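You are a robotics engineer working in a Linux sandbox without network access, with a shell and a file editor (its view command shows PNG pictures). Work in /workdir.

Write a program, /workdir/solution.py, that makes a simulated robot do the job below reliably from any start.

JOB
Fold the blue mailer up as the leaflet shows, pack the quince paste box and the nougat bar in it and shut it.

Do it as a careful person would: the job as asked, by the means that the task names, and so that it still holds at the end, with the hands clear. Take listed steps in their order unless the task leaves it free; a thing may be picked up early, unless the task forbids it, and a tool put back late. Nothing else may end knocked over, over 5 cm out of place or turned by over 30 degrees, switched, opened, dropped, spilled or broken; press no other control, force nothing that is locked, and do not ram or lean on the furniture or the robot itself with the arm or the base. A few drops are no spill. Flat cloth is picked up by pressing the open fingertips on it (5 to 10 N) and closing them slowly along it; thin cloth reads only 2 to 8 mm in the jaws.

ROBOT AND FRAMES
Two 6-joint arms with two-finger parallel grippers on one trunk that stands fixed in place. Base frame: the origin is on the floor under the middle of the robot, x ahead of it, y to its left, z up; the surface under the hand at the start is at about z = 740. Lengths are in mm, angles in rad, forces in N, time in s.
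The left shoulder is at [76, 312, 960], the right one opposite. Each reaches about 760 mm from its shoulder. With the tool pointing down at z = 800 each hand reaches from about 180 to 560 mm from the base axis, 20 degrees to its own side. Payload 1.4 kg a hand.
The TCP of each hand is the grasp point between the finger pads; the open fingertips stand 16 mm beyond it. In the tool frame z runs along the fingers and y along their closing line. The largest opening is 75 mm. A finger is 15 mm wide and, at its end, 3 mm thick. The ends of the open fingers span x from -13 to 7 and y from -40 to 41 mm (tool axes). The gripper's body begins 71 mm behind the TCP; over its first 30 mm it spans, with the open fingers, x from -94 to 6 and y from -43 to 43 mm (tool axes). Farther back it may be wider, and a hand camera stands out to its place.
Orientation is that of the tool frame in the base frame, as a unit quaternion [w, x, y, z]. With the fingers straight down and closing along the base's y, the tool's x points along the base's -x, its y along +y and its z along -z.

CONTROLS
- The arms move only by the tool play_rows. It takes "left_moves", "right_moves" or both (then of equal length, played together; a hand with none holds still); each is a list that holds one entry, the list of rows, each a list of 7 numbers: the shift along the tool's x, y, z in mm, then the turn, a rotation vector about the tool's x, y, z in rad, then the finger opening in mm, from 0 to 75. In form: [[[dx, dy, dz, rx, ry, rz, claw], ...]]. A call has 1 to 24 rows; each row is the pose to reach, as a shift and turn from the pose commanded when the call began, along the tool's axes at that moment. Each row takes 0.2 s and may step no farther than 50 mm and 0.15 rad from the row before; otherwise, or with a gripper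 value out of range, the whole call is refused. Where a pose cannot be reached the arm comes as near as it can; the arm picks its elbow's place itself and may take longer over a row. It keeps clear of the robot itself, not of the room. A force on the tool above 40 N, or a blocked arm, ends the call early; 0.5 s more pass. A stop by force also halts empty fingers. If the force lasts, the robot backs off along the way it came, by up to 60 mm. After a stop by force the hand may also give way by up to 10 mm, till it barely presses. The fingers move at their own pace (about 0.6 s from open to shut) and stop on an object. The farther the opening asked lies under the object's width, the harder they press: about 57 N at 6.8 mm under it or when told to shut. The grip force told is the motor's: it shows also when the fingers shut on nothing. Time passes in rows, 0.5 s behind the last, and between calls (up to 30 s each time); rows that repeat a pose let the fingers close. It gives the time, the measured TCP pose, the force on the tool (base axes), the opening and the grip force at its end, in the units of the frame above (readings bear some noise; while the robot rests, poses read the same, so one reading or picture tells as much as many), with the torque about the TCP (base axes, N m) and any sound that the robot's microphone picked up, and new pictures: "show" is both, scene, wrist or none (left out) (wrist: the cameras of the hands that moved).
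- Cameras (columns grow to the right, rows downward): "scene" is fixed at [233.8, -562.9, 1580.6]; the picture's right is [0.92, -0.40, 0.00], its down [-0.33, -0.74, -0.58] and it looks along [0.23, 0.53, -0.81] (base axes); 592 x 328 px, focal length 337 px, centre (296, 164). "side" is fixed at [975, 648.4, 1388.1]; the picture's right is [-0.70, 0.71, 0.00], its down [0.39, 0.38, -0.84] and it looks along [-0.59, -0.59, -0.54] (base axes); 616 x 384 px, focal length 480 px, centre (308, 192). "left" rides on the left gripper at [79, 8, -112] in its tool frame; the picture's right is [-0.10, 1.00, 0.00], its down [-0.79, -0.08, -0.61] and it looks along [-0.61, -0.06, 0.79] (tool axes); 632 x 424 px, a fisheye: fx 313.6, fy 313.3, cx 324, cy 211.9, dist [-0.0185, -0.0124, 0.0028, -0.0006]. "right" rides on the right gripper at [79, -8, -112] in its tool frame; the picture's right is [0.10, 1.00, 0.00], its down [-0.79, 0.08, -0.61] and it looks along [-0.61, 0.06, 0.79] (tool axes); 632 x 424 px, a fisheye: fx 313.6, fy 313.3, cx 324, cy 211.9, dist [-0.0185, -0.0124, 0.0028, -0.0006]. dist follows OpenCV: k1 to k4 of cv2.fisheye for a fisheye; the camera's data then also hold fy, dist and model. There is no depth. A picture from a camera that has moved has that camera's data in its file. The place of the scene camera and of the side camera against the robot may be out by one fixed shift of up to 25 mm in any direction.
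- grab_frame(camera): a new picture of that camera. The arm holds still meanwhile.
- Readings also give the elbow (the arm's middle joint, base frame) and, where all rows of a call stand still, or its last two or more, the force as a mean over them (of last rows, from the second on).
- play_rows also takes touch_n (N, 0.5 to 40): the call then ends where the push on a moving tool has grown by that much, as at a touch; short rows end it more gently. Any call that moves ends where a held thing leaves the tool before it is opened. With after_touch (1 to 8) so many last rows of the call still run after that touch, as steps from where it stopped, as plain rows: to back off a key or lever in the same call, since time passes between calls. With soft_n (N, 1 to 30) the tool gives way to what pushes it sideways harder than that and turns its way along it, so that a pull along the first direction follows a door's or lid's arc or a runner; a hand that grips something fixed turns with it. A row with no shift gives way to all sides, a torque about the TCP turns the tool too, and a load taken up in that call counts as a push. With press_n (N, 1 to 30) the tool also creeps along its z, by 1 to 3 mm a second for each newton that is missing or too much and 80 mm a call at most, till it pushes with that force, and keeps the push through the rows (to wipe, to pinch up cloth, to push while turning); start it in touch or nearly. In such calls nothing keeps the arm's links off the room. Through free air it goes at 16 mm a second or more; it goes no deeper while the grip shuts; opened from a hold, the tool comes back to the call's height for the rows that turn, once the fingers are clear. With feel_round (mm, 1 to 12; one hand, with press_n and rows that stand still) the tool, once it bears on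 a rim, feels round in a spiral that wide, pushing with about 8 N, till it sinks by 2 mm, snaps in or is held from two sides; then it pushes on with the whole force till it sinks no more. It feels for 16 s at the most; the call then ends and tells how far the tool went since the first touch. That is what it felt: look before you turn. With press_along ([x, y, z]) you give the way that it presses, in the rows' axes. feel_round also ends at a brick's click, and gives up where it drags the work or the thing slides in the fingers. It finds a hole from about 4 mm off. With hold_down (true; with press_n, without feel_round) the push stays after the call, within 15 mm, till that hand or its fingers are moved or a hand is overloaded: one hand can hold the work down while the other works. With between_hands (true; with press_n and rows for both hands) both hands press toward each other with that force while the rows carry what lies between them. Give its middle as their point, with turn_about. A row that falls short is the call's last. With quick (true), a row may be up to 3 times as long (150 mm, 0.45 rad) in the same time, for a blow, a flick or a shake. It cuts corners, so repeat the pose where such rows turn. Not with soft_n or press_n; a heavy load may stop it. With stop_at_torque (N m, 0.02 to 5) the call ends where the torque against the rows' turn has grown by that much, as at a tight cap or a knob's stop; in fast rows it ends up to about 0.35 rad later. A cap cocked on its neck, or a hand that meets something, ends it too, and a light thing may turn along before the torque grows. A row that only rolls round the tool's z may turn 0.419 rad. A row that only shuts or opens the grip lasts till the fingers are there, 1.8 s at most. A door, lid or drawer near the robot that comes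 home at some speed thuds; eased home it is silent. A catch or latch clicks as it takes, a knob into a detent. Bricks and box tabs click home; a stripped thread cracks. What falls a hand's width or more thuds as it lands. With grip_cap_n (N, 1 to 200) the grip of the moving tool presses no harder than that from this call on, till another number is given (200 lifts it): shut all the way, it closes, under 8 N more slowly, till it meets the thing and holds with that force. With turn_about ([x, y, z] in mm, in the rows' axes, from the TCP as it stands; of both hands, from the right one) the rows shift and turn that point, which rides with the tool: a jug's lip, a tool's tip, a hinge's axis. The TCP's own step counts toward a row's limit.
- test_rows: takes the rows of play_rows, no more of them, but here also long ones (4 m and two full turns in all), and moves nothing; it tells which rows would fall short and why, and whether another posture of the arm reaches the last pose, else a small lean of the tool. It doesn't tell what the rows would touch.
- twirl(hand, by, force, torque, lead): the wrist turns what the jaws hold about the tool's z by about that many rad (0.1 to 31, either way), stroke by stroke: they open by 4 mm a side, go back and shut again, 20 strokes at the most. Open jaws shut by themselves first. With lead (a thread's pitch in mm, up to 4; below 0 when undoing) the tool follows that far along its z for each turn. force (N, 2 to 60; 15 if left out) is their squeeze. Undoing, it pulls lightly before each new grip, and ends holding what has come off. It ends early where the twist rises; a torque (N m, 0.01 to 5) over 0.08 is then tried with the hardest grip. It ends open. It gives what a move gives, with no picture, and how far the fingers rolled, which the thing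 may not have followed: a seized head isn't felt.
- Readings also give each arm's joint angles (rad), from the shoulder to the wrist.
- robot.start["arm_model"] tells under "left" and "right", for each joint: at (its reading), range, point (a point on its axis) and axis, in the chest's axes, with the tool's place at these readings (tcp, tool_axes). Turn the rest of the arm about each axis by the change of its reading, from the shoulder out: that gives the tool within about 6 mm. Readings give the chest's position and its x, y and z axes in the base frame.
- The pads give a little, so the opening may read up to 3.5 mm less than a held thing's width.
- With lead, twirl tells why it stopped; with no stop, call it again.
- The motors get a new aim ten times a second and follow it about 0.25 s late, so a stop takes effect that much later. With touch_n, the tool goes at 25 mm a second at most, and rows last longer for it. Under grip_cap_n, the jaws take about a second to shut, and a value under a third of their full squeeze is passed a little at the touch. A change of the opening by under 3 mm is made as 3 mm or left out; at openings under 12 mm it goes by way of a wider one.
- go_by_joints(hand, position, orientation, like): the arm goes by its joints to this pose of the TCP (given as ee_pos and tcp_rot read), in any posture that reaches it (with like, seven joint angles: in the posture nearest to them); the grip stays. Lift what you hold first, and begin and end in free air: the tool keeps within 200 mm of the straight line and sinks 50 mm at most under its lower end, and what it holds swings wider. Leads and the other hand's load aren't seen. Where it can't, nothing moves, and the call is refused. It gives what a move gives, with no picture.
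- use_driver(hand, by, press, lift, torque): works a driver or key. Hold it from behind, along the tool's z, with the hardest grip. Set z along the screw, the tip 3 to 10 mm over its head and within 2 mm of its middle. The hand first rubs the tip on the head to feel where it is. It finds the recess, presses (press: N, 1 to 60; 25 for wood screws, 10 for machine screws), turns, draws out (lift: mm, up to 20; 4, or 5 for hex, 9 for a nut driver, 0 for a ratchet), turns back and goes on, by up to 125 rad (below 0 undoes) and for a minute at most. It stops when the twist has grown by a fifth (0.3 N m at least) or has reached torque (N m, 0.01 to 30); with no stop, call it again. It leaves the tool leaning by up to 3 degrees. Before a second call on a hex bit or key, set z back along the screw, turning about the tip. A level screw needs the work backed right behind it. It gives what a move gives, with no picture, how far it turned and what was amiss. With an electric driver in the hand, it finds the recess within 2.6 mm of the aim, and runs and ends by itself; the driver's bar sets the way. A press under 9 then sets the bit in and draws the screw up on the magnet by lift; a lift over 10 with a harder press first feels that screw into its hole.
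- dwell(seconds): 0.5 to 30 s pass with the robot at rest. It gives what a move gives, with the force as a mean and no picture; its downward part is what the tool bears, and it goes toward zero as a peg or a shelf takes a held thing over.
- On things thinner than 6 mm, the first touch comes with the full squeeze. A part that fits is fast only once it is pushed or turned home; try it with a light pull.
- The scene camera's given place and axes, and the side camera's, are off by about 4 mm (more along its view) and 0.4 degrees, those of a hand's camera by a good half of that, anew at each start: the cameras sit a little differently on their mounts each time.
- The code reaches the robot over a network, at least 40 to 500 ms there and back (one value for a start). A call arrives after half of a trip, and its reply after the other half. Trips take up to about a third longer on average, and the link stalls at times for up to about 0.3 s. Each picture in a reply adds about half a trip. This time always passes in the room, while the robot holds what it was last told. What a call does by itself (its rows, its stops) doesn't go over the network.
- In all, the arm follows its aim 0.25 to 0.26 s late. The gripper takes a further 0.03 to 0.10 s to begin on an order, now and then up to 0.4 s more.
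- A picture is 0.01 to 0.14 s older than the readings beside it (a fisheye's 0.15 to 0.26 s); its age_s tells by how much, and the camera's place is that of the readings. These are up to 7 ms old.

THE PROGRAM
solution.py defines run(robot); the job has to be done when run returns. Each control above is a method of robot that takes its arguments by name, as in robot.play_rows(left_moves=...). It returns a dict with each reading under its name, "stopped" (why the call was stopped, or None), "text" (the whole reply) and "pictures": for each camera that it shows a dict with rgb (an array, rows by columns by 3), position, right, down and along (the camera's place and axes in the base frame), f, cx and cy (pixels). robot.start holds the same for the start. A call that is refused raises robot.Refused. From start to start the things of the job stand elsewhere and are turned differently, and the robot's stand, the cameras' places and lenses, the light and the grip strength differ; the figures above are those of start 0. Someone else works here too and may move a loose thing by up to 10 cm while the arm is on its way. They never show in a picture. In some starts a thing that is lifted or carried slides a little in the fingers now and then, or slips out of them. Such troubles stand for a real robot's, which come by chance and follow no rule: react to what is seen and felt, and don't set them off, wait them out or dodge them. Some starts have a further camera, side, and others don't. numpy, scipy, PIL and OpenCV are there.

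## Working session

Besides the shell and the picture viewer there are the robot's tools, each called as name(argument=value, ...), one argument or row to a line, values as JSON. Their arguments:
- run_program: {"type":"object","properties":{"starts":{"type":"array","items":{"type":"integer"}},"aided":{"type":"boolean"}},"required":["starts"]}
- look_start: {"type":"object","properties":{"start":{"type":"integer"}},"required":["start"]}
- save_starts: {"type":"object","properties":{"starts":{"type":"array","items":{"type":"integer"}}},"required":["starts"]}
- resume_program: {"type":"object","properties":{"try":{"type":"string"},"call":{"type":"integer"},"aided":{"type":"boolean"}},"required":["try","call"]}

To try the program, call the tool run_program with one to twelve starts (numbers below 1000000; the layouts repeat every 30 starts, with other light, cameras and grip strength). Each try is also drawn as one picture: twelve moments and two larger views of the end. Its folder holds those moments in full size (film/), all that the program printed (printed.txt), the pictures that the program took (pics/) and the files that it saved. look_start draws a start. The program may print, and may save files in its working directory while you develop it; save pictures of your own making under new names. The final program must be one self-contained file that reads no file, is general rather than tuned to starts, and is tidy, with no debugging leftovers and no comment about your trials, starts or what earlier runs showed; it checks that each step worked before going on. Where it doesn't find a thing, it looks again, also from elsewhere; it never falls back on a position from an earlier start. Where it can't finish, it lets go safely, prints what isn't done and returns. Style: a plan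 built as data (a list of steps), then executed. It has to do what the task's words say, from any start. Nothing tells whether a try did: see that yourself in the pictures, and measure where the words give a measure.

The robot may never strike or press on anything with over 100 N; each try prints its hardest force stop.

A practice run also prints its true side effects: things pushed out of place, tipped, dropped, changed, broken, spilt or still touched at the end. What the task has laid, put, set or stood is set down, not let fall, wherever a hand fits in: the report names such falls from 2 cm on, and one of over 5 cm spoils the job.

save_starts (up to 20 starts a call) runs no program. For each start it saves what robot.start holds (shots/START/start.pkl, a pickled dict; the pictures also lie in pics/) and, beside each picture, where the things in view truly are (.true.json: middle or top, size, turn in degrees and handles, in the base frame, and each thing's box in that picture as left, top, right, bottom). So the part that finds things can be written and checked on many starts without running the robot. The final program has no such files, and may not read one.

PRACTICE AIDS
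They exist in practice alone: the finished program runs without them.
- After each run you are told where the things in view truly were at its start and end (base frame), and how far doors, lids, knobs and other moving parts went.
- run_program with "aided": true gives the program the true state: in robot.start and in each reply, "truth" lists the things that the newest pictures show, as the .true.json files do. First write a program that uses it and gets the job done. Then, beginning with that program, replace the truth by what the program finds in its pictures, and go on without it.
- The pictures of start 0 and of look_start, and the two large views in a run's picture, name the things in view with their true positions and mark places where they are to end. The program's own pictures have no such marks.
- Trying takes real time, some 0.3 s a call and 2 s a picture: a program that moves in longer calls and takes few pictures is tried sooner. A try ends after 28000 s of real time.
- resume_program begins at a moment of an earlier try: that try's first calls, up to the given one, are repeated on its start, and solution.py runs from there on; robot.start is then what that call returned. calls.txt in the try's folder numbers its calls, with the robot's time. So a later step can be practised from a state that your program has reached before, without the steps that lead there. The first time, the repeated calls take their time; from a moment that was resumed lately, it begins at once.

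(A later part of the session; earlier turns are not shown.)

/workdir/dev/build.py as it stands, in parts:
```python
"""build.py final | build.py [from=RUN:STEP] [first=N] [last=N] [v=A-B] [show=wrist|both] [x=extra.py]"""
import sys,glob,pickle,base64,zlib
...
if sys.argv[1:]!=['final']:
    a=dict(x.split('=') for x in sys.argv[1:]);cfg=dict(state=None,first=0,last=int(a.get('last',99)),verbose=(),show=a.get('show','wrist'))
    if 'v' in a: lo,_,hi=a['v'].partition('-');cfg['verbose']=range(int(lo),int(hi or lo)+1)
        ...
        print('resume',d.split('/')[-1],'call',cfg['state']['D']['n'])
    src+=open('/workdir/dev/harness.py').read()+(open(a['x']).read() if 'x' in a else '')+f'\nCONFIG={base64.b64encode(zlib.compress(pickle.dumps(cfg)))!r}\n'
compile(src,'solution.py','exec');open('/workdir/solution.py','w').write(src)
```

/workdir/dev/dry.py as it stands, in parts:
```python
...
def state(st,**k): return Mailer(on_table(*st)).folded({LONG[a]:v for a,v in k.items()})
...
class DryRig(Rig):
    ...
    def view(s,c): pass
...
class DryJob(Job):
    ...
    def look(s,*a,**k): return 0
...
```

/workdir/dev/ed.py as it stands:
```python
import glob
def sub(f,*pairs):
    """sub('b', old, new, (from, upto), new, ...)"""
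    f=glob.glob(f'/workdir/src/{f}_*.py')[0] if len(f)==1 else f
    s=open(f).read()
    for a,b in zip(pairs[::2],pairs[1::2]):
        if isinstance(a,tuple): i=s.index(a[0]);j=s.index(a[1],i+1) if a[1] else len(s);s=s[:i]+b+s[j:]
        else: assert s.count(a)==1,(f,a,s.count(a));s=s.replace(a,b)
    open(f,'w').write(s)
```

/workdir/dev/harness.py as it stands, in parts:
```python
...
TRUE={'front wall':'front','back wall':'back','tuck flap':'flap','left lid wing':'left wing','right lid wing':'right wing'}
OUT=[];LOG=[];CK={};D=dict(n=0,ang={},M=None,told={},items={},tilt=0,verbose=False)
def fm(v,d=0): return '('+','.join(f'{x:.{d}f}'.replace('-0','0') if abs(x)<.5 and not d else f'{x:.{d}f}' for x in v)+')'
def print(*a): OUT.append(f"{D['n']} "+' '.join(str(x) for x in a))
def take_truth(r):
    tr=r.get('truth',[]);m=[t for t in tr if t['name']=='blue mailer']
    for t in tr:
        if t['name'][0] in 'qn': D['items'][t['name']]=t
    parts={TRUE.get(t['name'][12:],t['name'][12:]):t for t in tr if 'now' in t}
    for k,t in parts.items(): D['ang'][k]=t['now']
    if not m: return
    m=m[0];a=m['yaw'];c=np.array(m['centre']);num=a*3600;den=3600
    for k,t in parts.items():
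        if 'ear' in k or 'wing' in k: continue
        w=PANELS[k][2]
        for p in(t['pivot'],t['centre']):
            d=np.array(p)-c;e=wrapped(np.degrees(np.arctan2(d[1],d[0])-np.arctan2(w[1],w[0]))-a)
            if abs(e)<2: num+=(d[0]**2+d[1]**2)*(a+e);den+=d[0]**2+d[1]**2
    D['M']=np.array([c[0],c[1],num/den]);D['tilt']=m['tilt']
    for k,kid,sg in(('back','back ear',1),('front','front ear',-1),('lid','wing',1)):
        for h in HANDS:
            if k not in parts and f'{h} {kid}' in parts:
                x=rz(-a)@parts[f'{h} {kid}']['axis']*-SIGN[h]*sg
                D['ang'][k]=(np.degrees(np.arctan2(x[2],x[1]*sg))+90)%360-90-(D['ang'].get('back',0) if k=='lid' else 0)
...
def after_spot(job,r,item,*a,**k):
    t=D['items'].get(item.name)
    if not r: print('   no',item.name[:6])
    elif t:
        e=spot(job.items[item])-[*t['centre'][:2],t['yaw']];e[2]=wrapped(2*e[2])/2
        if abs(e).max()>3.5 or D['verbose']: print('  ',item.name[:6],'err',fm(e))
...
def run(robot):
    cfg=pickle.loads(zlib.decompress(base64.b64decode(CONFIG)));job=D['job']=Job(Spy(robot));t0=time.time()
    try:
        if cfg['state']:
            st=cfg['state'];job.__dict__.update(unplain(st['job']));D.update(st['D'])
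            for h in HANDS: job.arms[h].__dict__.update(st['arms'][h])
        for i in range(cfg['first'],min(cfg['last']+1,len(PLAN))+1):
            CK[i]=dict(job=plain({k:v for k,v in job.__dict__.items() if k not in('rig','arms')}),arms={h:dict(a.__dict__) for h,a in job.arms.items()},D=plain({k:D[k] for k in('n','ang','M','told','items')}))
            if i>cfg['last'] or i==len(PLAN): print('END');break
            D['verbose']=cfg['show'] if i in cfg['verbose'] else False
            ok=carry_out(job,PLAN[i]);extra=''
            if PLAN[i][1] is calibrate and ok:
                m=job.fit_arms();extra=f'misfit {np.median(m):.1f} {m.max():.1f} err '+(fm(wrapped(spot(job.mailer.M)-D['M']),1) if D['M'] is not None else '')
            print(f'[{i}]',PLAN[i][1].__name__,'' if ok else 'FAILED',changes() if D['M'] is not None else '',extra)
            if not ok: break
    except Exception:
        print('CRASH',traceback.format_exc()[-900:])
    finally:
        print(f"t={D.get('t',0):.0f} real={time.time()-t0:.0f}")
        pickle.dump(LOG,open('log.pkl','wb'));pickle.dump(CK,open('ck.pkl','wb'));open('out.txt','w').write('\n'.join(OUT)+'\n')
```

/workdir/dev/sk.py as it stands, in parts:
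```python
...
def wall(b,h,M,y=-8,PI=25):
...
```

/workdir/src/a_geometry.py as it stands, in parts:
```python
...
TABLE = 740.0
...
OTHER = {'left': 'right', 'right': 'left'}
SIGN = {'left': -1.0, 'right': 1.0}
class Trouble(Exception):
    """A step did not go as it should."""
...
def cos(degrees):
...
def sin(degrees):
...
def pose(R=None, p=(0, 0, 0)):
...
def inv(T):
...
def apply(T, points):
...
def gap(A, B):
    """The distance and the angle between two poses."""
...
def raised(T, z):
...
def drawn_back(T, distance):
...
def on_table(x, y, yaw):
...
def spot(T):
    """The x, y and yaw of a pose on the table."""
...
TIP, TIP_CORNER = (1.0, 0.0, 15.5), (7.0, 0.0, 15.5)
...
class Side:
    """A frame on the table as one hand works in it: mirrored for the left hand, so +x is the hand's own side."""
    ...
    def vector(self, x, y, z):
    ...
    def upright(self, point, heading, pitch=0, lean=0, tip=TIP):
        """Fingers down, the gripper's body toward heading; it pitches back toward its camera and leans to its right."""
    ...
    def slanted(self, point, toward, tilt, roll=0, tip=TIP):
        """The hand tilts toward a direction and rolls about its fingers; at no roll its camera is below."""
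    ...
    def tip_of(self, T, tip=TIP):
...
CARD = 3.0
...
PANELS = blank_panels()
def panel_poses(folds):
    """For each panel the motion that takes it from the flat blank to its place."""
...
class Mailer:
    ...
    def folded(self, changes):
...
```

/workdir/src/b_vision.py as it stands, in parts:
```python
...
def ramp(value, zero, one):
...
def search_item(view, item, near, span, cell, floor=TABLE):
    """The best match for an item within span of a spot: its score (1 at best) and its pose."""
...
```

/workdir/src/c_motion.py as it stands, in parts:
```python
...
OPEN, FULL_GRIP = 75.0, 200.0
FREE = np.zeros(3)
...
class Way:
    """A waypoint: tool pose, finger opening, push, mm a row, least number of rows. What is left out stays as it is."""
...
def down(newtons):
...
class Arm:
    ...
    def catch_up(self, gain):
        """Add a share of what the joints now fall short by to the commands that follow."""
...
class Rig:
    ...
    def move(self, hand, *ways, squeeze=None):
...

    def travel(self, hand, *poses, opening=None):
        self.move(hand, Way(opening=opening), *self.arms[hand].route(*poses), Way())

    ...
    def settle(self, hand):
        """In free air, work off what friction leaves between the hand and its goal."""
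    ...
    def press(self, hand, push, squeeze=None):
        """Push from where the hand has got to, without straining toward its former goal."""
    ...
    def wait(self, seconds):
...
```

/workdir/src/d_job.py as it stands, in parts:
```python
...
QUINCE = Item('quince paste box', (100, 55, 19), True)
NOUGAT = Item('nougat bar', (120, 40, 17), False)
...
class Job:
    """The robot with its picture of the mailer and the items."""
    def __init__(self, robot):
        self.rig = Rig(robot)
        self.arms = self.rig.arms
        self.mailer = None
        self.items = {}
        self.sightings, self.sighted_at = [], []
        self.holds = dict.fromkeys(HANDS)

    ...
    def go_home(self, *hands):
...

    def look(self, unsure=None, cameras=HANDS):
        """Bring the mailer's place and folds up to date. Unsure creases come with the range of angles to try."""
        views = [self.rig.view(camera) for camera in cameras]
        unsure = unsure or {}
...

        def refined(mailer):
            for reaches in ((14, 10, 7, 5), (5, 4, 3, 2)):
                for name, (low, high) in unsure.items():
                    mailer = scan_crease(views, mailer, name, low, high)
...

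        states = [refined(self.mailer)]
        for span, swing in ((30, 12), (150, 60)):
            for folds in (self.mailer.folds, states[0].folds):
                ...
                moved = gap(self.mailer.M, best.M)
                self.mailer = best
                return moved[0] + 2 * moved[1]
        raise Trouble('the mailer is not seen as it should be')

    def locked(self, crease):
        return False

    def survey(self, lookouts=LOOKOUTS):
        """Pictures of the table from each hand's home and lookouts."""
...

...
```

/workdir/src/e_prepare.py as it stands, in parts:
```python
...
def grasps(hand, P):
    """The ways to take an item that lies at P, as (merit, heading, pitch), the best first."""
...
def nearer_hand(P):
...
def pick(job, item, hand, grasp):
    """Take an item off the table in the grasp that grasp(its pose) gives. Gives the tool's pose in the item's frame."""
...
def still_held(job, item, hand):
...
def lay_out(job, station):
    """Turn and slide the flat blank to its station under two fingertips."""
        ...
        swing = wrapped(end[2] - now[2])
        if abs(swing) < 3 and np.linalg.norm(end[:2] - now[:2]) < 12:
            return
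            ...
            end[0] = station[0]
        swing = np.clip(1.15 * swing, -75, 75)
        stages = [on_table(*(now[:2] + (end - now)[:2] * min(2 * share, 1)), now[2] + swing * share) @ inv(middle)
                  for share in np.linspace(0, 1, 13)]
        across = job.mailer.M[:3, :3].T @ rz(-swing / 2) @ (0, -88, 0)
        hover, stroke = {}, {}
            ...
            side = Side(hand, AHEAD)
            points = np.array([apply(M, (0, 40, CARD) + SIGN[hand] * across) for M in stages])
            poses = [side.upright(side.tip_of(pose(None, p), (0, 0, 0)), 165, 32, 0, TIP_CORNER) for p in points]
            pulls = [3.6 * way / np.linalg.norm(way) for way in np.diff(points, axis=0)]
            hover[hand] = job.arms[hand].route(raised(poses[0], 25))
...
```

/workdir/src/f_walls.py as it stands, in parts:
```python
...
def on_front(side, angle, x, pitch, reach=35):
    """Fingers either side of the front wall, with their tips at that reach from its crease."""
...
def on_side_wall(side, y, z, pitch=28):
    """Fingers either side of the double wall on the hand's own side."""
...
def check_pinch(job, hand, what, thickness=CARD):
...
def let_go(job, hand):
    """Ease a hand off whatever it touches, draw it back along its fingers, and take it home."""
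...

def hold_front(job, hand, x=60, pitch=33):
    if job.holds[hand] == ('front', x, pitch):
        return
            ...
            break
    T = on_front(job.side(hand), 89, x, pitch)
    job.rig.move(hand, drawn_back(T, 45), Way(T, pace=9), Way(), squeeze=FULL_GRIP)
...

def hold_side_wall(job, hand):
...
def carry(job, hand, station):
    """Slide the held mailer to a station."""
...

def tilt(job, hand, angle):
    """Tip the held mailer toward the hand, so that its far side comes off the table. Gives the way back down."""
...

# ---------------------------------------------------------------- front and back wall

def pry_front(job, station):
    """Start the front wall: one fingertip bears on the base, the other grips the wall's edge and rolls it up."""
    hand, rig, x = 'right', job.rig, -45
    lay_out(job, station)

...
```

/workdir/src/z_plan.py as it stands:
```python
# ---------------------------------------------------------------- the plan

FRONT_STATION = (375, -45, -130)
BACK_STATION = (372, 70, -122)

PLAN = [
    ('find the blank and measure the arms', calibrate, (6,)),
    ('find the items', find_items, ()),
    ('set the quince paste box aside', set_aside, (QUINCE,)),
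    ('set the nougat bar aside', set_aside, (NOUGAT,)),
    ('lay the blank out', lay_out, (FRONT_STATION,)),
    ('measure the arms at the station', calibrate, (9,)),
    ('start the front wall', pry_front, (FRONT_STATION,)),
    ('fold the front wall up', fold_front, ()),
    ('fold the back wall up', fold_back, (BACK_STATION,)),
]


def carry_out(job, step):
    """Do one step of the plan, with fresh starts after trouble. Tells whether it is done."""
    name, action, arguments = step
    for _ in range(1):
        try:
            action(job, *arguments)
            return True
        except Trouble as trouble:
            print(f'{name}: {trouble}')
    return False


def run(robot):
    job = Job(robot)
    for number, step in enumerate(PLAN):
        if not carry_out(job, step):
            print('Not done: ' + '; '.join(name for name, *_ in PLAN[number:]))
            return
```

```bash
cd /workdir/dev
python3 - <<'EOF'
from ed import sub
sub('c',"""    def travel(self, hand, *poses, opening=None):""","""    def follow(self, hand, ways, gain=0.7):
        \"\"\"Go through waypoints against a resistance, making up at each for what the hand fell short at the last.\"\"\"
        for way in ways:
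            self.move(hand, way)
            self.arms[hand].catch_up(gain)

    def travel(self, hand, *poses, opening=None):""")
sub('d',"""        self.items = {}
""","""        self.unsure, self.locked = {}, set()
        self.items, self.packed = {}, []
""",
("    def look(self, unsure=None","        def refined(mailer)"),'''    def look(self, otherwise=None, cameras=HANDS):
        """Bring the mailer's place and folds up to date, and tell how far it has moved.

        Unsure creases are tried over their ranges. Otherwise names other folds that it may have instead.
        """
        views = [self.rig.view(camera) for camera in cameras]
        creases = [name for name in PANELS if name in self.unsure or (self.mailer.folds[name] and name not in self.locked)]

''',
"in unsure.items()","in self.unsure.items()",
"        states = [refined(self.mailer)]\n","        states = [refined(self.mailer)] + ([refined(self.mailer.folded(otherwise))] if otherwise else [])\n",
"                self.mailer = best\n","                self.mailer, self.unsure = best, {}\n",
("    def locked(self, crease)","    def survey"),"")
sub('e',"""        if abs(swing) < 3 and np.linalg.norm(end[:2] - now[:2]) < 12:""","""        if abs(swing) < 4.5 and np.linalg.norm(end[:2] - now[:2]) < 14:""",
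"np.clip(1.15 * swing, -75, 75)","np.clip(1.15 * swing + np.clip(swing, -6, 6), -75, 75)",
"(0, -88, 0)","(0, -115, 0)","(0, 40, CARD)","(0, 20, CARD)","3.6 * way","4.2 * way")
sub('f',("def pry_front(",None),'''def pry_front(job):
    """Start the front wall: one fingertip bears on the base, the other grips the wall's edge and rolls it up."""
    hand, rig, x = 'right', job.rig, -45
    flat = job.mailer.folds['front'] < 6
    if flat:
        lay_out(job, FRONT_STATION)

    def astride(z):
        return job.side(hand).upright((x, -88.3, z), 180, 28, -1.8, TIP_CORNER)

    approach(job, hand, lambda: drawn_back(astride(12), 45), OPEN)
    job.unsure = {'front': (0, 60)}
    rig.move(hand, astride(26), Way(astride(7), pace=4), Way(rows=2), squeeze=FULL_GRIP)
    rig.settle(hand)
    rig.move(hand, Way(astride(1.5), pace=2), Way(push=down(20), rows=4), Way())
    rig.move(hand, Way(opening=0, rows=7), squeeze=14)
    side, heel = job.side(hand), (7, -job.arms[hand].opening / 2, 15.5)
    pivot = side.tip_of(job.arms[hand].T, heel)
    for part in np.split(np.linspace(2, 32 if flat else 56, 18), 3):
        if job.arms[hand].opening > 50:
            rig.move(hand, *(side.upright(pivot, 180, 28, lean, heel) for lean in part))
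    rig.wait(4)
    rig.move(hand, Way(opening=OPEN, rows=3))
    let_go(job, hand)


def fold_front(job):
    """Pinch the front wall and bend it so far over that it springs back to upright."""
    hand, rig, x, pitch = 'right', job.rig, -45, 15
    angle = job.mailer.folds['front']
    start = max(angle, 55)

    def around(opening):
        edge = np.array([x, -59 - 62 * cos(angle), 62 * sin(angle)])
        tip = edge + min(24, (edge[2] - 6) / sin(start)) * np.array([0, cos(start), -sin(start)])
        return job.side(hand).upright(tip, 180, pitch, start - 90, (1, np.interp(angle, (30, 55), (opening / 2 - 6, 0)), 15.5))

    approach(job, hand, lambda: drawn_back(around(36), 60), 36)
    side = job.side(hand)
    job.unsure = {'front': (10, 110), 'left front ear': (-40, 10), 'right front ear': (-40, 10)}
    rig.move(hand, drawn_back(around(36), 35), Way(around(36), pace=6), Way(), squeeze=FULL_GRIP)
    rig.move(hand, Way(on_front(side, start, x, pitch, 39), opening=0, rows=4), Way(rows=3), Way(push=down(4)))
    check_pinch(job, hand, 'the front wall')
    for part in np.split(np.linspace(start, 152, 24), 4):
        rig.move(hand, *(on_front(side, a, x, pitch, 39) for a in part))
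    rig.wait(15)
    job.mailer.folds['front'] = 88
    rig.move(hand, *(on_front(side, a, x, pitch, 39) for a in np.linspace(152, 96, 13)))
    rig.move(hand, Way(opening=36, push=FREE, rows=3))
    let_go(job, hand)


def on_wing(M, back, opening=CARD):
    """The right hand's pose on the lid's wing as it takes the back wall to an angle; the wing bends to suit the wrist."""
    folds = {'back': back, 'lid': np.interp(back, (0, 12, 100, 135), (0, 6, 6, 0)),
             'right wing': np.interp(back, (4, 12, 25, 45, 70, 100, 125, 148), (35, 28, 20, 15, 8, -3, -18, -35))}
    wing = Side('right', M @ panel_poses(folds)['right wing'])
    return wing.upright((100, 192, 0), 90, -np.interp(back, (0, 10, 30, 70), (-5, 0, 8, 20)), 90, (1, -opening / 2, 15.5))


def take_wing(job, back):
    """Pinch the lid's right wing, while the left hand holds the mailer, and tips it if the wing lies on the table."""
    rig, M, side = job.rig, job.mailer.M, job.side('right')
    below = np.interp(back, (7, 25), (15, 28))

    def beside(x, z=0):
        return pose(None, side.vector(x, below * sin(back), z - below * cos(back))) @ on_wing(M, back, 50)

    level = tilt(job, 'left', np.interp(job.mailer.folds['back'], (0, 9), (6, 0)))
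    rig.travel('right', beside(100, 50), opening=50)
    rig.move('right', beside(62, 2), Way(beside(8), pace=7), Way())
    rig.move('right', Way(on_wing(M, back), opening=14, rows=3), Way(opening=0, rows=7), squeeze=14)
    rig.move('left', level)
    check_pinch(job, 'right', 'the wing')


def pin_base(job):
    """Move the left hand from the front wall onto the base, and press it down."""
    rig, side = job.rig, job.side('left')
    pin = side.upright((30, -5, CARD), 90, 32, 0, TIP_CORNER)
    rig.move('left', Way(opening=30, rows=3), Way(drawn_back(job.arms['left'].goal, 60), pace=12))
    job.holds['left'] = None
    rig.travel('left', raised(pin, 90), opening=0)
    rig.move('left', raised(pin, 18), Way(pin, pace=3), Way(push=down(5), rows=2), Way())
    for newtons in (16, 24):
        rig.press('left', down(newtons))


def fold_back(job):
    """Raise the back wall by the lid's wing, and bend it so far over that it springs back to upright."""
    rig = job.rig
    hold_front(job, 'left', 40, 15)
    carry(job, 'left', BACK_STATION)
    M, side, start = job.mailer.M, job.side('right'), max(job.mailer.folds['back'], 7)
    job.unsure = {'back': (0, 110), 'left back ear': (-40, 10), 'right back ear': (-40, 10), 'right wing': (-30, 20)}
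    take_wing(job, start)
    if start < 72:
        pin_base(job)
    for part in np.split(np.linspace(start + 3, 92, 21), 3):
        rig.move('right', *(Way(on_wing(M, a), push=side.vector(0, -sin(a), cos(a)) * 2) for a in part))
    rig.move('right', Way(push=side.vector(0, -2, -7), rows=3), squeeze=25)
    check_pinch(job, 'right', 'the wing')
    job.mailer.folds['back'] = 88
    let_go(job, 'left')
    for part in np.split(np.linspace(96, 150, 16), 4):
        rig.move('right', *(Way(on_wing(M @ pose(None, (0, -20 * ramp(a, 92, 115), 0)), a),
                                push=side.vector(0, -2 * ramp(a, 120, 100), -7)) for a in part))
    rig.wait(15)
    M = job.mailer.M = M @ pose(None, (0, -20, 0))
    rig.move('right', *(Way(on_wing(M, a), push=down(3)) for a in np.linspace(146, 96, 11)))
    rig.move('right', Way(opening=50, push=FREE, rows=3), on_wing(M, 88))
    let_go(job, 'right')


''',
("def hold_front(","    T = on_front(job.side(hand), 89, x, pitch)"),'''def approach(job, hand, hover, opening):
    """Go to the pose that hover() gives, and again if the mailer has been moved meanwhile."""
    for _ in range(3):
        job.rig.travel(hand, hover(), opening=opening)
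        if job.look() < 12:
            return
    raise Trouble('the mailer does not lie still')


def hold_front(job, hand, x=60, pitch=33):
    if job.holds[hand] == ('front', x, pitch):
        return
    for each in HANDS:
        let_go(job, each)
    approach(job, hand, lambda: on_front(job.side(hand), 89, x + 30, pitch, 90), 34)
''',
"# ---------------------------------------------------------------- front and back wall\n","""# ---------------------------------------------------------------- front and back wall

FRONT_STATION = (375, -45, -130)
BACK_STATION = (372, 70, -122)

""")
open('/workdir/src/g_sides.py','w').write('''# ---------------------------------------------------------------- ears and side walls

SIDE_STATION = (405, 0, -90)
WALL_HOME = {'outer wall': 90, 'wall top': 82, 'inner wall': 98, 'front ear': 90, 'back ear': 90}
WALL_SPRUNG = {'outer wall': 51, 'wall top': 48, 'inner wall': 52}

# The ear's angle, the fingertip's reach from the crease and its height, and the way the hand tilts.
EAR_PATHS = {
    'back': ((0, 42, 17, 0), (25, 41, 17, -10), (50, 38, 17, -20), (75, 31, 17, -32), (95, 28, 19, -44),
             (120, 34, 17, -46), (140, 40, 15, -48), (154, 43, 14, -48)),
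    'front': ((0, 44, 27, -30), (28, 44, 27, -30), (55, 42, 27, -15), (90, 33, 27, 0), (120, 33, 27, 5),
              (140, 36, 27, 8), (154, 38, 27, 10)),
}

# The direction of the fingertip from the outer wall's crease, its distance from it, and the hand's lean.
WALL_LIFT = ((8, 108, 54), (20, 104, 54), (33, 98, 52), (45, 92, 50), (58, 84, 44), (70, 79, 38), (83, 77, 30), (91, 77, 25))

# The inner fingertip's x and z, the hand's lean, its opening, and its push inward and downward.
WALL_ROLL = ((91, 79, 22, 15, 1, 2), (86, 73, 22, 30, 0.5, 4.5), (81, 66, 20, 34, 1, 5), (72, 60, 15, 38, 2, 3.5),
             (66, 50, 10, 38, 1.5, 3), (65, 40, 5, 36, 1, 3), (66, 28, 0, 34, 0, 2), (66, 15, 0, 34, 0, 1))


def hold_for(job, hand):
    """Hold the mailer at the side station with the other hand."""
    holder = OTHER[hand]
    if f'{holder} outer wall' in job.locked and f'{hand} outer wall' not in job.locked:
        hold_side_wall(job, holder)
    else:
        hold_front(job, holder)
    carry(job, holder, SIDE_STATION)
    job.rig.move(holder, Way(push=down(10)), Way())
    job.look()


def fold_ear(job, hand, end):
    """Push an ear round with the shut fingers, so far that it springs back to square."""
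    hold_for(job, hand)
    rig, side, name = job.rig, job.side(hand), f'{hand} {end} ear'
    sign, tilt_and_roll = (1, (55, 85)) if end == 'back' else (-1, (43, 0))

    def behind(angle, reach, z, toward, newtons=0.0):
        along, across = np.array([cos(angle), -sign * sin(angle), 0]), np.array([sin(angle), sign * cos(angle), 0])
        point = (95, 59 * sign, z) + reach * along + (5 if end == 'back' and angle > 110 else 7) * across
        return Way(side.slanted(point, toward, *tilt_and_roll), push=-newtons * side.vector(*across), pace=8)

    now = min(job.mailer.folds[name], 85)
    path = [stage for stage in EAR_PATHS[end] if stage[0] > now - 10]
    entry = behind(now - 22, 42, *path[0][2:])
    job.unsure = {name: (-40, 120), end: (60, 100)}
    rig.travel(hand, raised(pose(None, side.vector(70, 0, 0)) @ entry.T, 45), opening=0)
    rig.move(hand, Way(drawn_back(entry.T, 35), pace=15), entry)
    rig.follow(hand, [behind(*stage, 0.8) for stage in path + path[-1:]], 0.5)
    rig.wait(5)
    job.mailer.folds[name] = 92
    rig.move(hand, *(behind(*stage) for stage in path[::-1] if stage[0] > 70))
    let_go(job, hand)


def right_back_wall(job, hand):
    """Push the back wall forward again by the lid's wing, if the ears have pressed it back."""
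    if job.mailer.folds['back'] < 79:
        hold_for(job, hand)
        side = job.side(hand)

        def at(x, y):
            return side.slanted((x, y, 125), 0, 50)

        job.unsure = {'back': (60, 100)}
        job.rig.travel(hand, at(180, 135), opening=0)
        job.rig.move(hand, at(122, 135), Way(at(122, 48), pace=8), Way(rows=10), at(122, 95), Way(at(180, 95), pace=25))
        let_go(job, hand)


def fold_side(job, hand):
    """Raise a side wall, roll its inner wall over the ears, and press its tabs home."""
    hold_for(job, hand)
    rig, side, y = job.rig, job.side(hand), -8

    def fork(x, z, lean, opening=0, pitch=25):
        return side.upright((x, y, z), 90, pitch, lean, (4, opening / 2 + 1.5, 15.5))

    def named(folds):
        return {f'{hand} {name}': angle for name, angle in folds.items()}

    job.unsure = {name: (0, 100) for name in named(WALL_SPRUNG)}
    level = tilt(job, OTHER[hand], 4)
    rig.travel(hand, fork(255, 70, 54, 0, 15), opening=0)
    rig.move(hand, fork(248, 25, 54, 0, 15), Way(fork(240, 9, 54, 0, 15), pace=4), fork(208, 7, 54, 0, 15), Way(),
             squeeze=FULL_GRIP)
    rig.move(OTHER[hand], level, Way(push=down(10)))
    rig.move(hand, *(Way(fork(98.3 + r * cos(a), CARD / 2 + r * sin(a), lean, 0, np.interp(a, (0, 60), (15, 25))),
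                         push=0.7 * side.vector(-sin(a), 0, cos(a)), pace=8) for a, r, lean in WALL_LIFT))
    job.mailer.folds.update(named(WALL_SPRUNG))
    for x, z, lean, opening, inward, downward in WALL_ROLL:
        rig.move(hand, Way(fork(x, z, lean, opening), opening, side.vector(-inward, 0, -downward), 4, 3), Way())
    rig.heard = ''
    rig.move(hand, Way(on_side_wall(side, y, 17, 25), 9, FREE, rows=5), Way(opening=0, rows=3))
    for newtons in (8, 16, 22, 28):
        if rig.heard.count('click') < 2:
            rig.press(hand, down(newtons), squeeze=14)
    if 'click' in rig.heard:
        job.unsure = {}
        job.mailer.folds.update(named(WALL_HOME), front=89, back=88)
        job.locked |= set(named(WALL_HOME))
    let_go(job, hand)


''')
open('/workdir/src/h_close.py','w').write('''# ---------------------------------------------------------------- packing

def pack(job, item):
    """Lay an item in the mailer, on top of what is in it."""
    rig, hand = job.rig, nearer_hand(job.items[item])
    floor = CARD + sum(other.size[2] for other in job.packed)
    bring(job, OTHER[hand], (420, 0, -90 - 47 * SIGN[hand]))

    def grasp(P):
        return next(way[1:] for way in grasps(hand, P) if 0 <= way[2] <= 20)

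    def over(x, y, z):
        return job.side(hand).upright((x, y, z + 4), 180, grasp(job.items[item])[1])

    pick(job, item, hand, lambda P: Side(hand, P).upright((0, 0, 4), *grasp(P)))
    rig.travel(hand, raised(job.arms[hand].goal, 15), over(300, 40, 30), over(230, -35, 35))
    job.look(cameras=(OTHER[hand],))
    rig.move(hand, Way(over(185, -35, 82), pace=20), over(60, -30, 82), over(8, -4, 82), Way())
    still_held(job, item, hand)
    if job.look(cameras=(OTHER[hand],)) > 4:
        rig.move(hand, over(8, -4, 82), Way())
    rig.move(hand, Way(over(8, -4, floor + 12), pace=10), Way(over(8, -4, floor - 1), pace=4), Way())
    still_held(job, item, hand)
    rig.move(hand, Way(opening=item.size[1] + 14, rows=5), Way(over(8, -4, 90), pace=15))
    job.packed.append(item)
    print(search_item(rig.view(hand), item, spot(job.mailer.M), 30, 2, TABLE + floor)[0])
    rig.move(hand, over(130, -35, 110))
    job.go_home(hand)


# ---------------------------------------------------------------- the lid

LID_STATION = (465, 20, -53)

# The wing's angle, the way the hand tilts, its opening and its push.
WING_PATH = ((25, -27, 0, 0), (50, -53, 0, 0), (75, -78, 0, 0), (95, -70, 40, 2.5), (125, -60, 40, 2.5), (150, -55, 40, 2.5))

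# The lid's angle, the flap's angle, the hand's lean, its opening, and its push toward the lid's crease.
FLAP_PATH = ((-5, 50, 55, 0, 2), (-8, 75, 72, 0, 3), (-12, 100, 90, 0, 4), (-12, 100, 88, 30, 6), (-10, 106, 75, 40, 6),
             (0, 115, 65, 45, 6))
TUCK_PATH = ((5, 72, 25, 40, 2), (10, 82, 25, 40, 4), (15, 90, 25, 40, 6), (22, 94, 25, 40, 6), (30, 98, 27, 40, 6),
             (38, 105, 30, 40, 6), (45, 114, 33, 40, 6), (51, 117, 36, 40, 6), (57, 117, 40, 40, 6), (62, 117, 43, 40, 6),
             (67, 115, 45, 40, 6))

# The lid's angle, the hand's lean, its opening, and its push toward the back wall and downward.
SHUT_PATH = ((64, 40, 42, 2, 5), (70, 33, 42, 2, 5), (75, 22, 42, 1.5, 5), (77, 8, 42, 1, 5), (78, 3, 70, 0, 4),
             (84, 3, 70, 0, 5), (90, 3, 70, 0, 6), (90, 3, 70, 0, 12))


def fold_wing(job, hand):
    """Turn a wing forward in a pinch, then push it on with one finger, so far that it springs back to square."""
    hold_for(job, hand)
    rig, name = job.rig, f'{hand} wing'
    side = Side(hand, job.mailer.M @ panel_poses(job.mailer.folds)['lid'] @ inv(panel_poses({'back': 90})['lid']))

    def on(angle, toward, opening=0, newtons=0.0, reach=32):
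        point = (87 + reach * cos(angle), 59 - reach * sin(angle), 128)
        push = -newtons * side.vector(sin(angle), cos(angle), 0)
        return Way(side.slanted(point, toward, 55, 0, (1, -opening / 2, 15.5)), opening, push, 8, 3)

    now = min(job.mailer.folds[name], 85)
    T = on(now, -min(now, 75)).T
    job.unsure = {name: (-20, 120)}
    rig.travel(hand, on(now, -min(now, 75), reach=110).T, opening=50)
    rig.move(hand, Way(T, pace=10), Way(), squeeze=FULL_GRIP)
    rig.move(hand, Way(opening=0, rows=6), squeeze=25)
    check_pinch(job, hand, 'the wing')
    for stage in WING_PATH:
        if stage[0] > now:
            rig.move(hand, on(*stage), Way())
    rig.wait(10)
    job.mailer.folds[name] = 88
    rig.move(hand, on(120, -60, 40), on(85, -65, 50), on(85, -65, 50, reach=80))
    let_go(job, hand)


def back_up(job):
    """Stand the left fingertips behind the back wall."""
    if job.holds['left'] != 'back':
        bring(job, 'left', LID_STATION)
        side = job.side('left')
        job.rig.travel('left', side.slanted((180, 60, 90), 10, 40, 45), opening=0)
        job.rig.move('left', side.slanted((130, 110, 45), 35, 55, 90), side.slanted((12, 95, 30), 40, 58, 90),
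                     Way(side.slanted((10, 68, 28), 40, 58, 90), pace=5), Way())
        job.holds['left'] = 'back'


def on_flap(job, finger, lid, flap, lean, opening, newtons):
    """The right hand's upper (1) or lower (-1) fingertip on the flap's outer face."""
    side, point = job.side('right'), apply(panel_poses({'back': 90, 'lid': lid, 'flap': flap})['flap'], (0, 271.4, 0))
    T = side.upright(point, 0, -15 if finger > 0 else -10, lean, (1, finger * max(opening, CARD) / 2, 15.5))
    return Way(T, opening, newtons * side.vector(0, sin(lid), -cos(lid)), 7, 3)


def fold_flap(job):
    """Turn the flap forward in a pinch, then press it on with one finger."""
    back_up(job)
    rig, hand, folds = job.rig, 'right', job.mailer.folds
    lid, now = folds['lid'] + 1.4 * (folds['back'] - 90), folds['flap']
    T = on_flap(job, 1, lid, now, max(35, now), 0, 0).T
    job.unsure = {'flap': (-10, 100)}
    rig.travel(hand, drawn_back(T, 70), opening=60)
    rig.move(hand, Way(T, pace=10), Way())
    rig.move(hand, on_flap(job, 1, lid - 3, max(20, now), max(35, now), 0, 0), Way(rows=4), squeeze=FULL_GRIP)
    check_pinch(job, hand, 'the flap')
    for stage in FLAP_PATH:
        if stage[1] > now:
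            rig.move(hand, on_flap(job, 1, *stage), Way())
    rig.wait(5)
    folds['flap'] = 64
    rig.move(hand, on_flap(job, 1, -6, 95, 70, 45, 2), on_flap(job, 1, 0, 55, 62, 45, 0))
    let_go(job, hand)


def shut_lid(job):
    """With one finger on the flap and one on the lid, lead the flap in behind the front wall and press the lid down."""
    back_up(job)
    rig, hand, side = job.rig, 'right', job.side('right')

    def on_lid(lid, lean, opening, backward, downward):
        point = apply(panel_poses({'back': 90, 'lid': lid})['lid'], (0, 206, 0))
        return Way(side.upright(point, 0, -10, lean, (1, opening / 2, 15.5)), opening, side.vector(0, backward, -downward), 6)

    touch = on_flap(job, -1, 0, 64, 25, 40, 0)
    job.unsure = {'lid': (-10, 95), 'flap': (40, 130)}
    rig.travel(hand, side.upright((0, -70, 240), 0, -10, 35), opening=40)
    rig.move(hand, raised(touch.T, 30), touch, Way())
    rig.follow(hand, [on_flap(job, -1, *stage) for stage in TUCK_PATH])
    job.arms[hand].bias = np.zeros(6)
    rig.follow(hand, [on_lid(*stage) for stage in SHUT_PATH])
    job.mailer.folds.update(lid=90, flap=89)
    for each in ('right', 'left'):
        let_go(job, each)


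''')
sub('f','def tilt(job',"""def bring(job, hand, station):
    \"\"\"Slide the mailer to a station and leave it there.\"\"\"
    if max(gap(job.mailer.M, on_table(*station))) > 10:
        if not job.holds[hand]:
            hold_front(job, hand, 40, 15)
        carry(job, hand, station)
    for each in HANDS:
        let_go(job, each)
    job.look()


def tilt(job""")
open('/workdir/src/z_plan.py','w').write('''# ---------------------------------------------------------------- the plan

@dataclass
class Step:
    """A step of the plan: what to do, and the least angle that each crease has to show afterward."""
    name: str
    action: callable
    arguments: tuple = ()
    folds: dict = field(default_factory=dict)
    tries: int = 3


PLAN = [
    Step('find the blank and measure the arms', calibrate, (6,)),
    Step('find the items', find_items),
    Step('set the quince paste box aside', set_aside, (QUINCE,)),
    Step('set the nougat bar aside', set_aside, (NOUGAT,)),
    Step('lay the blank out', lay_out, (FRONT_STATION,)),
    Step('measure the arms at the station', calibrate, (9,)),
    Step('start the front wall', pry_front, (), {'front': 28}, 6),
    Step('fold the front wall up', fold_front, (), {'front': 84}),
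    Step('fold the back wall up', fold_back, (), {'back': 84}),
    *(Step(f'fold the {hand} {end} ear in', fold_ear, (hand, end), {f'{hand} {end} ear': 86})
      for hand in HANDS for end in ('back', 'front')),
    Step('right the back wall', right_back_wall, ('right',)),
    *(Step(f'fold the {hand} wall up and lock it', fold_side, (hand,), {f'{hand} outer wall': 85}) for hand in HANDS[::-1]),
    Step('pack the quince paste box', pack, (QUINCE,)),
    Step('pack the nougat bar', pack, (NOUGAT,)),
    *(Step(f'fold the {hand} wing', fold_wing, (hand,), {f'{hand} wing': 85}) for hand in HANDS),
    Step('fold the flap', fold_flap, (), {'flap': 55}),
    Step('shut the lid', shut_lid, (), {'lid': 85}),
]


def recover(job):
    for hand in sorted(HANDS, key=lambda hand: job.holds[hand] is not None):
        let_go(job, hand)
    job.look()


def carry_out(job, step):
    """Do one step of the plan, and again if it has not worked. Tells whether it is done."""
    for attempt in range(step.tries):
        try:
            step.action(job, *step.arguments)
            if step.folds:
                job.look()
        except Trouble as trouble:
            print(f'{step.name}: {trouble}')
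            recover(job)
            if not step.folds:
                continue
        if all(job.mailer.folds[name] >= least - 2 * attempt for name, least in step.folds.items()):
            return True
    return False


def run(robot):
    job = Job(robot)
    for number, step in enumerate(PLAN):
        if not carry_out(job, step):
            print('Not done: ' + '; '.join(step.name for step in PLAN[number:]))
            return
''')
sub('harness.py',"PLAN[i][1] is calibrate and ok:","PLAN[i].action is calibrate and ok:",
"if D['M'] is not None else '')\n            print(f'[{i}]',PLAN[i][1].__name__","if D['M'] is not None else '')\n                if D['M'] is not None: D['gauge']=job.mailer.M@inv(on_table(*D['M']))@D['gauge'];D['M']=spot(job.mailer.M)\n            print(f'[{i}]',PLAN[i].action.__name__",
"D['M']=np.array([c[0],c[1],num/den])","D['M']=spot(D['gauge']@on_table(c[0],c[1],num/den))",
"D=dict(n=0,","D=dict(gauge=np.eye(4),n=0,","('n','ang','M','told','items')","('n','ang','M','told','items','gauge')",
"-[*t['centre'][:2],t['yaw']]","-spot(D['gauge']@on_table(*t['centre'][:2],t['yaw']))",
"D.update(st['D'])","D.update(st['D'])\n            if 'gauge' not in st['D']: D['gauge']=job.mailer.M@inv(on_table(*D['M']))",
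"            ok=carry_out(","            if cfg.get('tries'): PLAN[i].tries=cfg['tries']+2*(PLAN[i].action is pry_front)\n            ok=carry_out(")
sub('build.py',"verbose=(),","verbose=(),tries=int(a.get('tries',0)),")
EOF
cat > h2.py <<'EOF'
from dry import *
import lib
lib.still_held=lambda *a:None
job=DryJob(state(FRONT_STATION,F=13));job.items={QUINCE:on_table(390,440,30),NOUGAT:on_table(390,-440,100)}
lib.pick=lambda job,item,hand,g:job.rig.travel(hand,raised(g(job.items[item]),12),opening=item.size[1])
for i,s in list(enumerate(PLAN))[6:]:
    print('==',i,s.name)
    if i==7: job.mailer.folds['front']=30
    if i==13: job.mailer.folds['back']=72
    s.action(job,*s.arguments)
    if i==13: job.mailer.folds['back']=85
pickle.dump({k:(h,(m.M,m.folds)) for k,(h,m) in job.rig.shots.items()},open('shots.pkl','wb'))
EOF
time python3 h2.py 2>&1 | cut -c1-200
```

```text
== 6 start the front wall
2 pry_front:114   r:F/tip5@4 r:base/tip5@6 of9
3 pry_front:116   r:base/tip-11@2 r:F/tip6@0 of12
4 pry_front:117   r:F/tip-31@0 of7
5 pry_front:124   r:base/tip-11@0 r:F/fin6@0 of3
6 let_go:22   r:base/tip-11@0 r:F/fin6@0 of9
7 let_go:24   r:base/tip-11@0 r:F/fin6@0 of9
== 7 fold the front wall up
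10 approach:33 ROOM(5, 'r', 12)  of14
11 fold_front:142 ROOM(4, 'r', 2)  r:F/fin5@5 of8
12 fold_front:143   r:F/tip-28@0 of9
13 fold_front:146   r:F/tip10@0 of6
17 fold_front:149   r:F/tip-25@12 of13
18 fold_front:150   r:F/fin7@0 of3
19 let_go:22   r:F/fin7@0 of3
20 let_go:24   r:F/fin7@0 of9
== 8 fold the back wall up
25 hold_front:48   l:F/tip-29@0 of7
26 carry:71   l:F/tip-29@0 of12
27 tilt:92   l:F/tip-29@0 of8
29 take_wing:172   r:rW/tip5@10 of12
31 take_wing:174   l:F/tip-29@4 of5
34 pin_base:185   l:base/tip-55@9 of13
35 pin_base:187   l:base/tip-55@0 of6
36 pin_base:187   l:base/tip-55@0 of5
41 let_go:22   l:base/tip-55@0 of11
42 let_go:24   l:base/tip-55@0 of9
43 let_go:25   l:F/tip8@2 of8
48 fold_back:207 ROOM(5, 'r', 3)  r:F/tip10@3 r:rfe/tip10@3 of4
49 fold_back:211   r:rW/fin9@12 of13
50 fold_back:212   r:L/tip11@0 r:rW/fin-23@0 of5
== 9 fold the left back ear in
56 hold_front:46 ROOM(0, 'r', 0)  of7
57 hold_front:48 ROOM(1, 'r', 0)  r:F/tip-30@0 r:rfe/fin10@0 of7
58 carry:71 ROOM(1, 'r', 0)  r:F/tip-30@0 r:rfe/fin2@1 r:T/w4-4@6 r:rW/fin-26@7 r:L/body-17@7 r:rbe/tip-23@8 r:B/fin12@7 of10
59 hold_for:31   r:F/tip-30@0 r:rfe/fin10@0 of4
62 fold_ear:52   l:lbe/tip-13@2 l:lO/tip11@2 of3
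63 fold_ear:52   l:lbe/tip-14@1 l:lO/tip11@0 of3
64 fold_ear:52   l:lbe/fin-5@0 l:lO/tip11@0 of3
65 fold_ear:52   l:lbe/fin0@0 l:lO/tip11@2 of3
66 fold_ear:52   l:lbe/fin6@0 of2
67 fold_ear:52   l:lbe/fin11@0 l:base/tip11@2 l:lfe/body11@2 of3
68 fold_ear:52   l:base/tip9@1 l:lfe/body-2@1 l:lbe/fin9@1 of2
69 fold_ear:52   l:base/tip8@1 l:lfe/body1@0 l:lbe/fin2@1 l:B/fin11@1 of2
70 fold_ear:52   l:base/tip8@0 l:B/fin11@0 l:lfe/body4@0 l:lbe/fin2@0 of1
71 fold_ear:55   l:base/tip8@0 l:B/fin11@0 l:lfe/body-2@2 l:lbe/fin-26@0 l:lO/tip11@9 of10
72 let_go:22   l:lbe/tip9@0 l:lO/tip11@0 of3
73 let_go:24   l:lbe/tip9@0 l:lO/tip11@0 of9
== 10 fold the left front ear in
76 hold_for:31   r:F/tip-30@0 r:rfe/fin10@0 of2
78 fold_ear:51   l:lfe/fin9@8 of9
79 fold_ear:52   l:lfe/tip-12@2 of3
80 fold_ear:52   l:lfe/tip-15@0 of3
81 fold_ear:52   l:lfe/fin2@0 of3
85 fold_ear:52   l:lW/w411@1 of2
86 fold_ear:52   l:lW/w411@0 of1
87 fold_ear:55   l:lfe/fin-24@3 l:lW/w411@0 of8
88 let_go:22   l:lfe/fin-6@0 of3
89 let_go:24   l:lfe/fin-6@0 of9
== 11 fold the right back ear in
92 let_go:22   r:F/tip-30@0 r:rfe/fin10@0 of5
93 let_go:24   r:F/tip10@5 of9
97 hold_front:46   l:lfe/fin8@2 of7
98 hold_front:48   l:F/tip-30@0 l:lfe/fin8@0 of7
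99 hold_for:31   l:F/tip-30@0 l:lfe/fin8@0 of4
102 fold_ear:52   r:rbe/tip-13@2 r:rO/tip11@2 of3
103 fold_ear:52   r:rbe/tip-14@1 r:rO/tip11@0 of3
104 fold_ear:52   r:rbe/fin-5@0 r:rO/tip11@0 of3
105 fold_ear:52   r:rbe/fin0@0 r:rO/tip11@2 of3
106 fold_ear:52   r:rbe/fin6@0 of2
107 fold_ear:52   r:rbe/fin11@0 r:base/tip11@2 r:rfe/body11@2 of3
108 fold_ear:52   r:base/tip9@1 r:rfe/body-2@1 r:rbe/fin9@1 of2
109 fold_ear:52   r:base/tip8@1 r:rfe/body1@0 r:rbe/fin2@1 r:B/fin11@1 r:rW/body11@1 of2
110 fold_ear:52   r:base/tip8@0 r:B/fin11@0 r:rfe/body4@0 r:rbe/fin2@0 r:rW/body11@0 of1
111 fold_ear:55   r:base/tip8@0 r:B/fin11@0 r:rfe/body-2@2 r:rbe/fin-26@0 r:rW/body11@0 r:rO/tip11@9 of10
112 let_go:22   r:rbe/tip9@0 r:rO/tip11@0 of3
113 let_go:24   r:rbe/tip9@0 r:rO/tip11@0 of9
== 12 fold the right front ear in
116 hold_for:31   l:F/tip-30@0 l:lfe/fin8@0 of2
118 fold_ear:51   r:rfe/fin9@8 of9
119 fold_ear:52   r:rfe/tip-12@2 of3
120 fold_ear:52   r:rfe/tip-15@0 of3
121 fold_ear:52   r:rfe/fin3@0 of3
127 fold_ear:55   r:rfe/fin-24@3 of8
128 let_go:22   r:rfe/fin-6@0 of3
129 let_go:24   r:rfe/fin-6@0 of9
== 13 right the back wall
132 hold_for:31   l:F/tip-30@0 l:lfe/fin8@0 of2
134 right_back_wall:70   r:rW/tip-21@5 of32
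137 let_go:25 ROOM(-12, 'r', 6)  of8
138 let_go:26 ROOM(-7, 'r', 0)  of7
== 14 fold the right wall up and lock it
139 hold_for:31   l:F/tip-30@0 l:lfe/fin8@0 of2
140 tilt:92   l:F/tip-30@0 l:lfe/fin5@6 of8
142 fold_side:88   r:rI/tip-19@16 of17
143 fold_side:90   l:F/tip-30@3 l:lfe/fin6@0 of7
144 fold_side:91   r:rI/tip4@0 of23
145 fold_side:95   r:rI/tip-30@3 of4
146 fold_side:95   r:rI/tip-25@0 of4
147 fold_side:95   r:rI/fin-20@1 of4
148 fold_side:95   r:rI/fin-25@3 of4
149 fold_side:95   r:rI/fin-30@2 r:rfe/tip9@2 of4
150 fold_side:95   r:rfe/tip7@2 r:rI/fin-30@1 r:rbe/tip10@2 of4
151 fold_side:95   r:rfe/fin6@2 r:rbe/fin7@2 r:rI/fin-30@1 r:rO/tip9@2 of4
152 fold_side:95   r:rfe/fin5@3 r:rbe/fin6@3 r:rO/tip1@3 r:rI/fin-30@0 r:base/tip10@3 of5
153 fold_side:97   r:base/tip11@0 r:rfe/fin-14@5 r:rbe/fin-3@0 r:rO/tip4@4 r:rI/fin-30@3 of8
154 fold_side:100   r:rfe/fin-14@0 r:rbe/fin-2@0 r:rO/tip7@0 r:rI/fin-29@0 of5
155 let_go:22   r:L/fin6@0 r:rfe/fin-14@0 r:rbe/fin-3@0 r:rO/fin-31@0 r:rT/fin-3@0 r:rI/fin-30@0 r:rW/fin6@0 of5
156 let_go:24   r:L/fin6@0 r:rfe/tip-15@4 r:rbe/fin-3@0 r:rO/tip-31@3 r:rT/fin-3@0 r:rI/fin-30@0 r:rW/fin6@0 of9
157 let_go:25   r:rO/tip10@0 r:rT/tip7@0 r:rI/tip9@0 of8
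== 15 fold the left wall up and lock it
160 hold_side_wall:60   r:rfe/fin-12@8 r:rbe/fin1@8 r:rO/fin-31@8 r:rT/fin-3@8 r:rI/tip-30@8 of13
161 hold_for:31   r:rfe/tip3@0 r:rbe/fin4@0 r:rO/tip-31@0 r:rT/fin1@0 r:rI/tip-30@0 of5
162 tilt:92   r:rfe/fin-7@5 r:rbe/fin1@6 r:rO/tip-31@0 r:rT/fin-3@5 r:rI/tip-30@0 of7
163 fold_side:87   l:F/tip-30@0 l:lfe/tip-15@3 of20
164 fold_side:88   l:lI/tip-18@16 of17
165 fold_side:90   r:rfe/fin1@0 r:rbe/fin2@0 r:rO/tip-31@1 r:rT/fin-1@0 r:rI/tip-30@2 of6
166 fold_side:91   l:lI/tip0@0 of26
167 fold_side:95   l:lI/tip-30@3 of4
168 fold_side:95   l:lI/tip-25@0 l:lW/fin9@2 of4
169 fold_side:95   l:lI/fin-20@2 l:lW/fin8@3 of4
170 fold_side:95   l:L/fin8@2 l:lI/fin-25@3 l:lW/fin7@2 of4
171 fold_side:95   l:L/fin7@2 l:lI/fin-30@2 l:lW/fin7@2 l:lfe/tip9@2 of4
172 fold_side:95  APART49 l:L/fin7@2 l:lfe/tip7@2 l:lbe/tip9@2 l:lI/fin-30@1 l:lW/fin7@2 of4
173 fold_side:95  APART30 l:L/fin7@2 l:lfe/fin6@2 l:lbe/fin6@2 l:lI/fin-30@1 l:lW/fin7@2 l:lO/tip9@2 of4
174 fold_side:95  APART31 l:L/fin6@3 l:lfe/fin5@3 l:lbe/fin6@3 l:lO/tip1@3 l:lI/fin-30@0 l:lW/fin6@3 l:base/tip10@3 of5
175 fold_side:97  APART36 l:base/tip11@0 l:L/fin6@0 l:lfe/fin-15@0 l:lbe/fin-4@1 l:lO/tip4@4 l:lI/fin-30@3 l:lW/fin6@0 of8
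176 fold_side:100  APART44 l:L/fin6@0 l:lfe/fin-14@0 l:lbe/fin-3@0 l:lO/tip7@0 l:lI/fin-29@0 l:lW/fin6@0 of5
177 let_go:22  APART44 l:L/fin6@0 l:lfe/fin-14@0 l:lbe/fin-3@0 l:lO/fin-31@0 l:lT/fin-3@0 l:lI/fin-30@0 l:lW/fin6@0 of5
178 let_go:24  APART38 l:L/fin6@0 l:lfe/tip-15@4 l:lbe/fin-3@0 l:lO/fin-31@0 l:lT/fin-3@0 l:lI/fin-30@0 l:lW/fin6@0 of9
179 let_go:25  APART46 l:lO/tip10@0 l:lT/tip7@0 l:lI/tip9@0 of8
== 16 pack the quince paste box
181 carry:71   r:rfe/fin1@4 r:rbe/tip-25@7 r:rO/tip-31@6 r:rT/fin-3@6 r:rI/tip-30@0 r:L/body-48@14 r:rW/fin-26@4 r:T/w4-22@14 r:B/tip-26@11 of16
182 let_go:22   r:rfe/tip3@0 r:rbe/fin4@0 r:rO/tip-31@0 r:rT/fin1@0 r:rI/tip-30@0 of3
183 let_go:24   r:rO/tip11@3 of9
189 pack:22   l:F/fin8@10 l:base/tip2@10 l:rT/fin4@10 l:rI/fin4@10 l:rO/fin10@10 l:rfe/fin9@10 l:rbe/fin9@10 of12
190 pack:24   l:base/tip2@0 l:F/fin1@0 l:B/fin10@0 l:L/fin9@0 l:rfe/fin9@0 l:rbe/fin9@0 l:rO/fin10@0 l:rT/fin4@0 l:rI/fin4@0 l:rW/fin9@0 of11
Traceback (most recent call last):
  File "/workdir/dev/h2.py", line 10, in <module>
    s.action(job,*s.arguments)
    ~~~~~~~~^^^^^^^^^^^^^^^^^^
  File "/workdir/src/h_close.py", line 26, in pack
    print(search_item(rig.view(hand), item, spot(job.mailer.M), 30, 2, TABLE + floor)[0])
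          ~~~~~~~~~~~^^^^^^^^^^^^^^^^^^^^^^^^^^^^^^^^^^^^^^^^^^^^^^^^^^^^^^^^^^^^^^^^
  File "/workdir/src/b_vision.py", line 250, in search_item
    table, orange, pale, blue = np.moveaxis(sample(np.dstack([colours(view), view.layers[..., 1]]), view.project(cells)), -1, 0)
                                                              ~~~~~~~^^^^^^
  File "/workdir/src/b_vision.py", line 236, in colours
    red, green, blue = np.moveaxis(cv2.GaussianBlur(view.rgb, (0, 0), 0.8) + 10, -1, 0)
                                                    ^^^^^^^^
AttributeError: 'NoneType' object has no attribute 'rgb'
real	0m12.694s
user	0m12.461s
sys	0m0.132s
```

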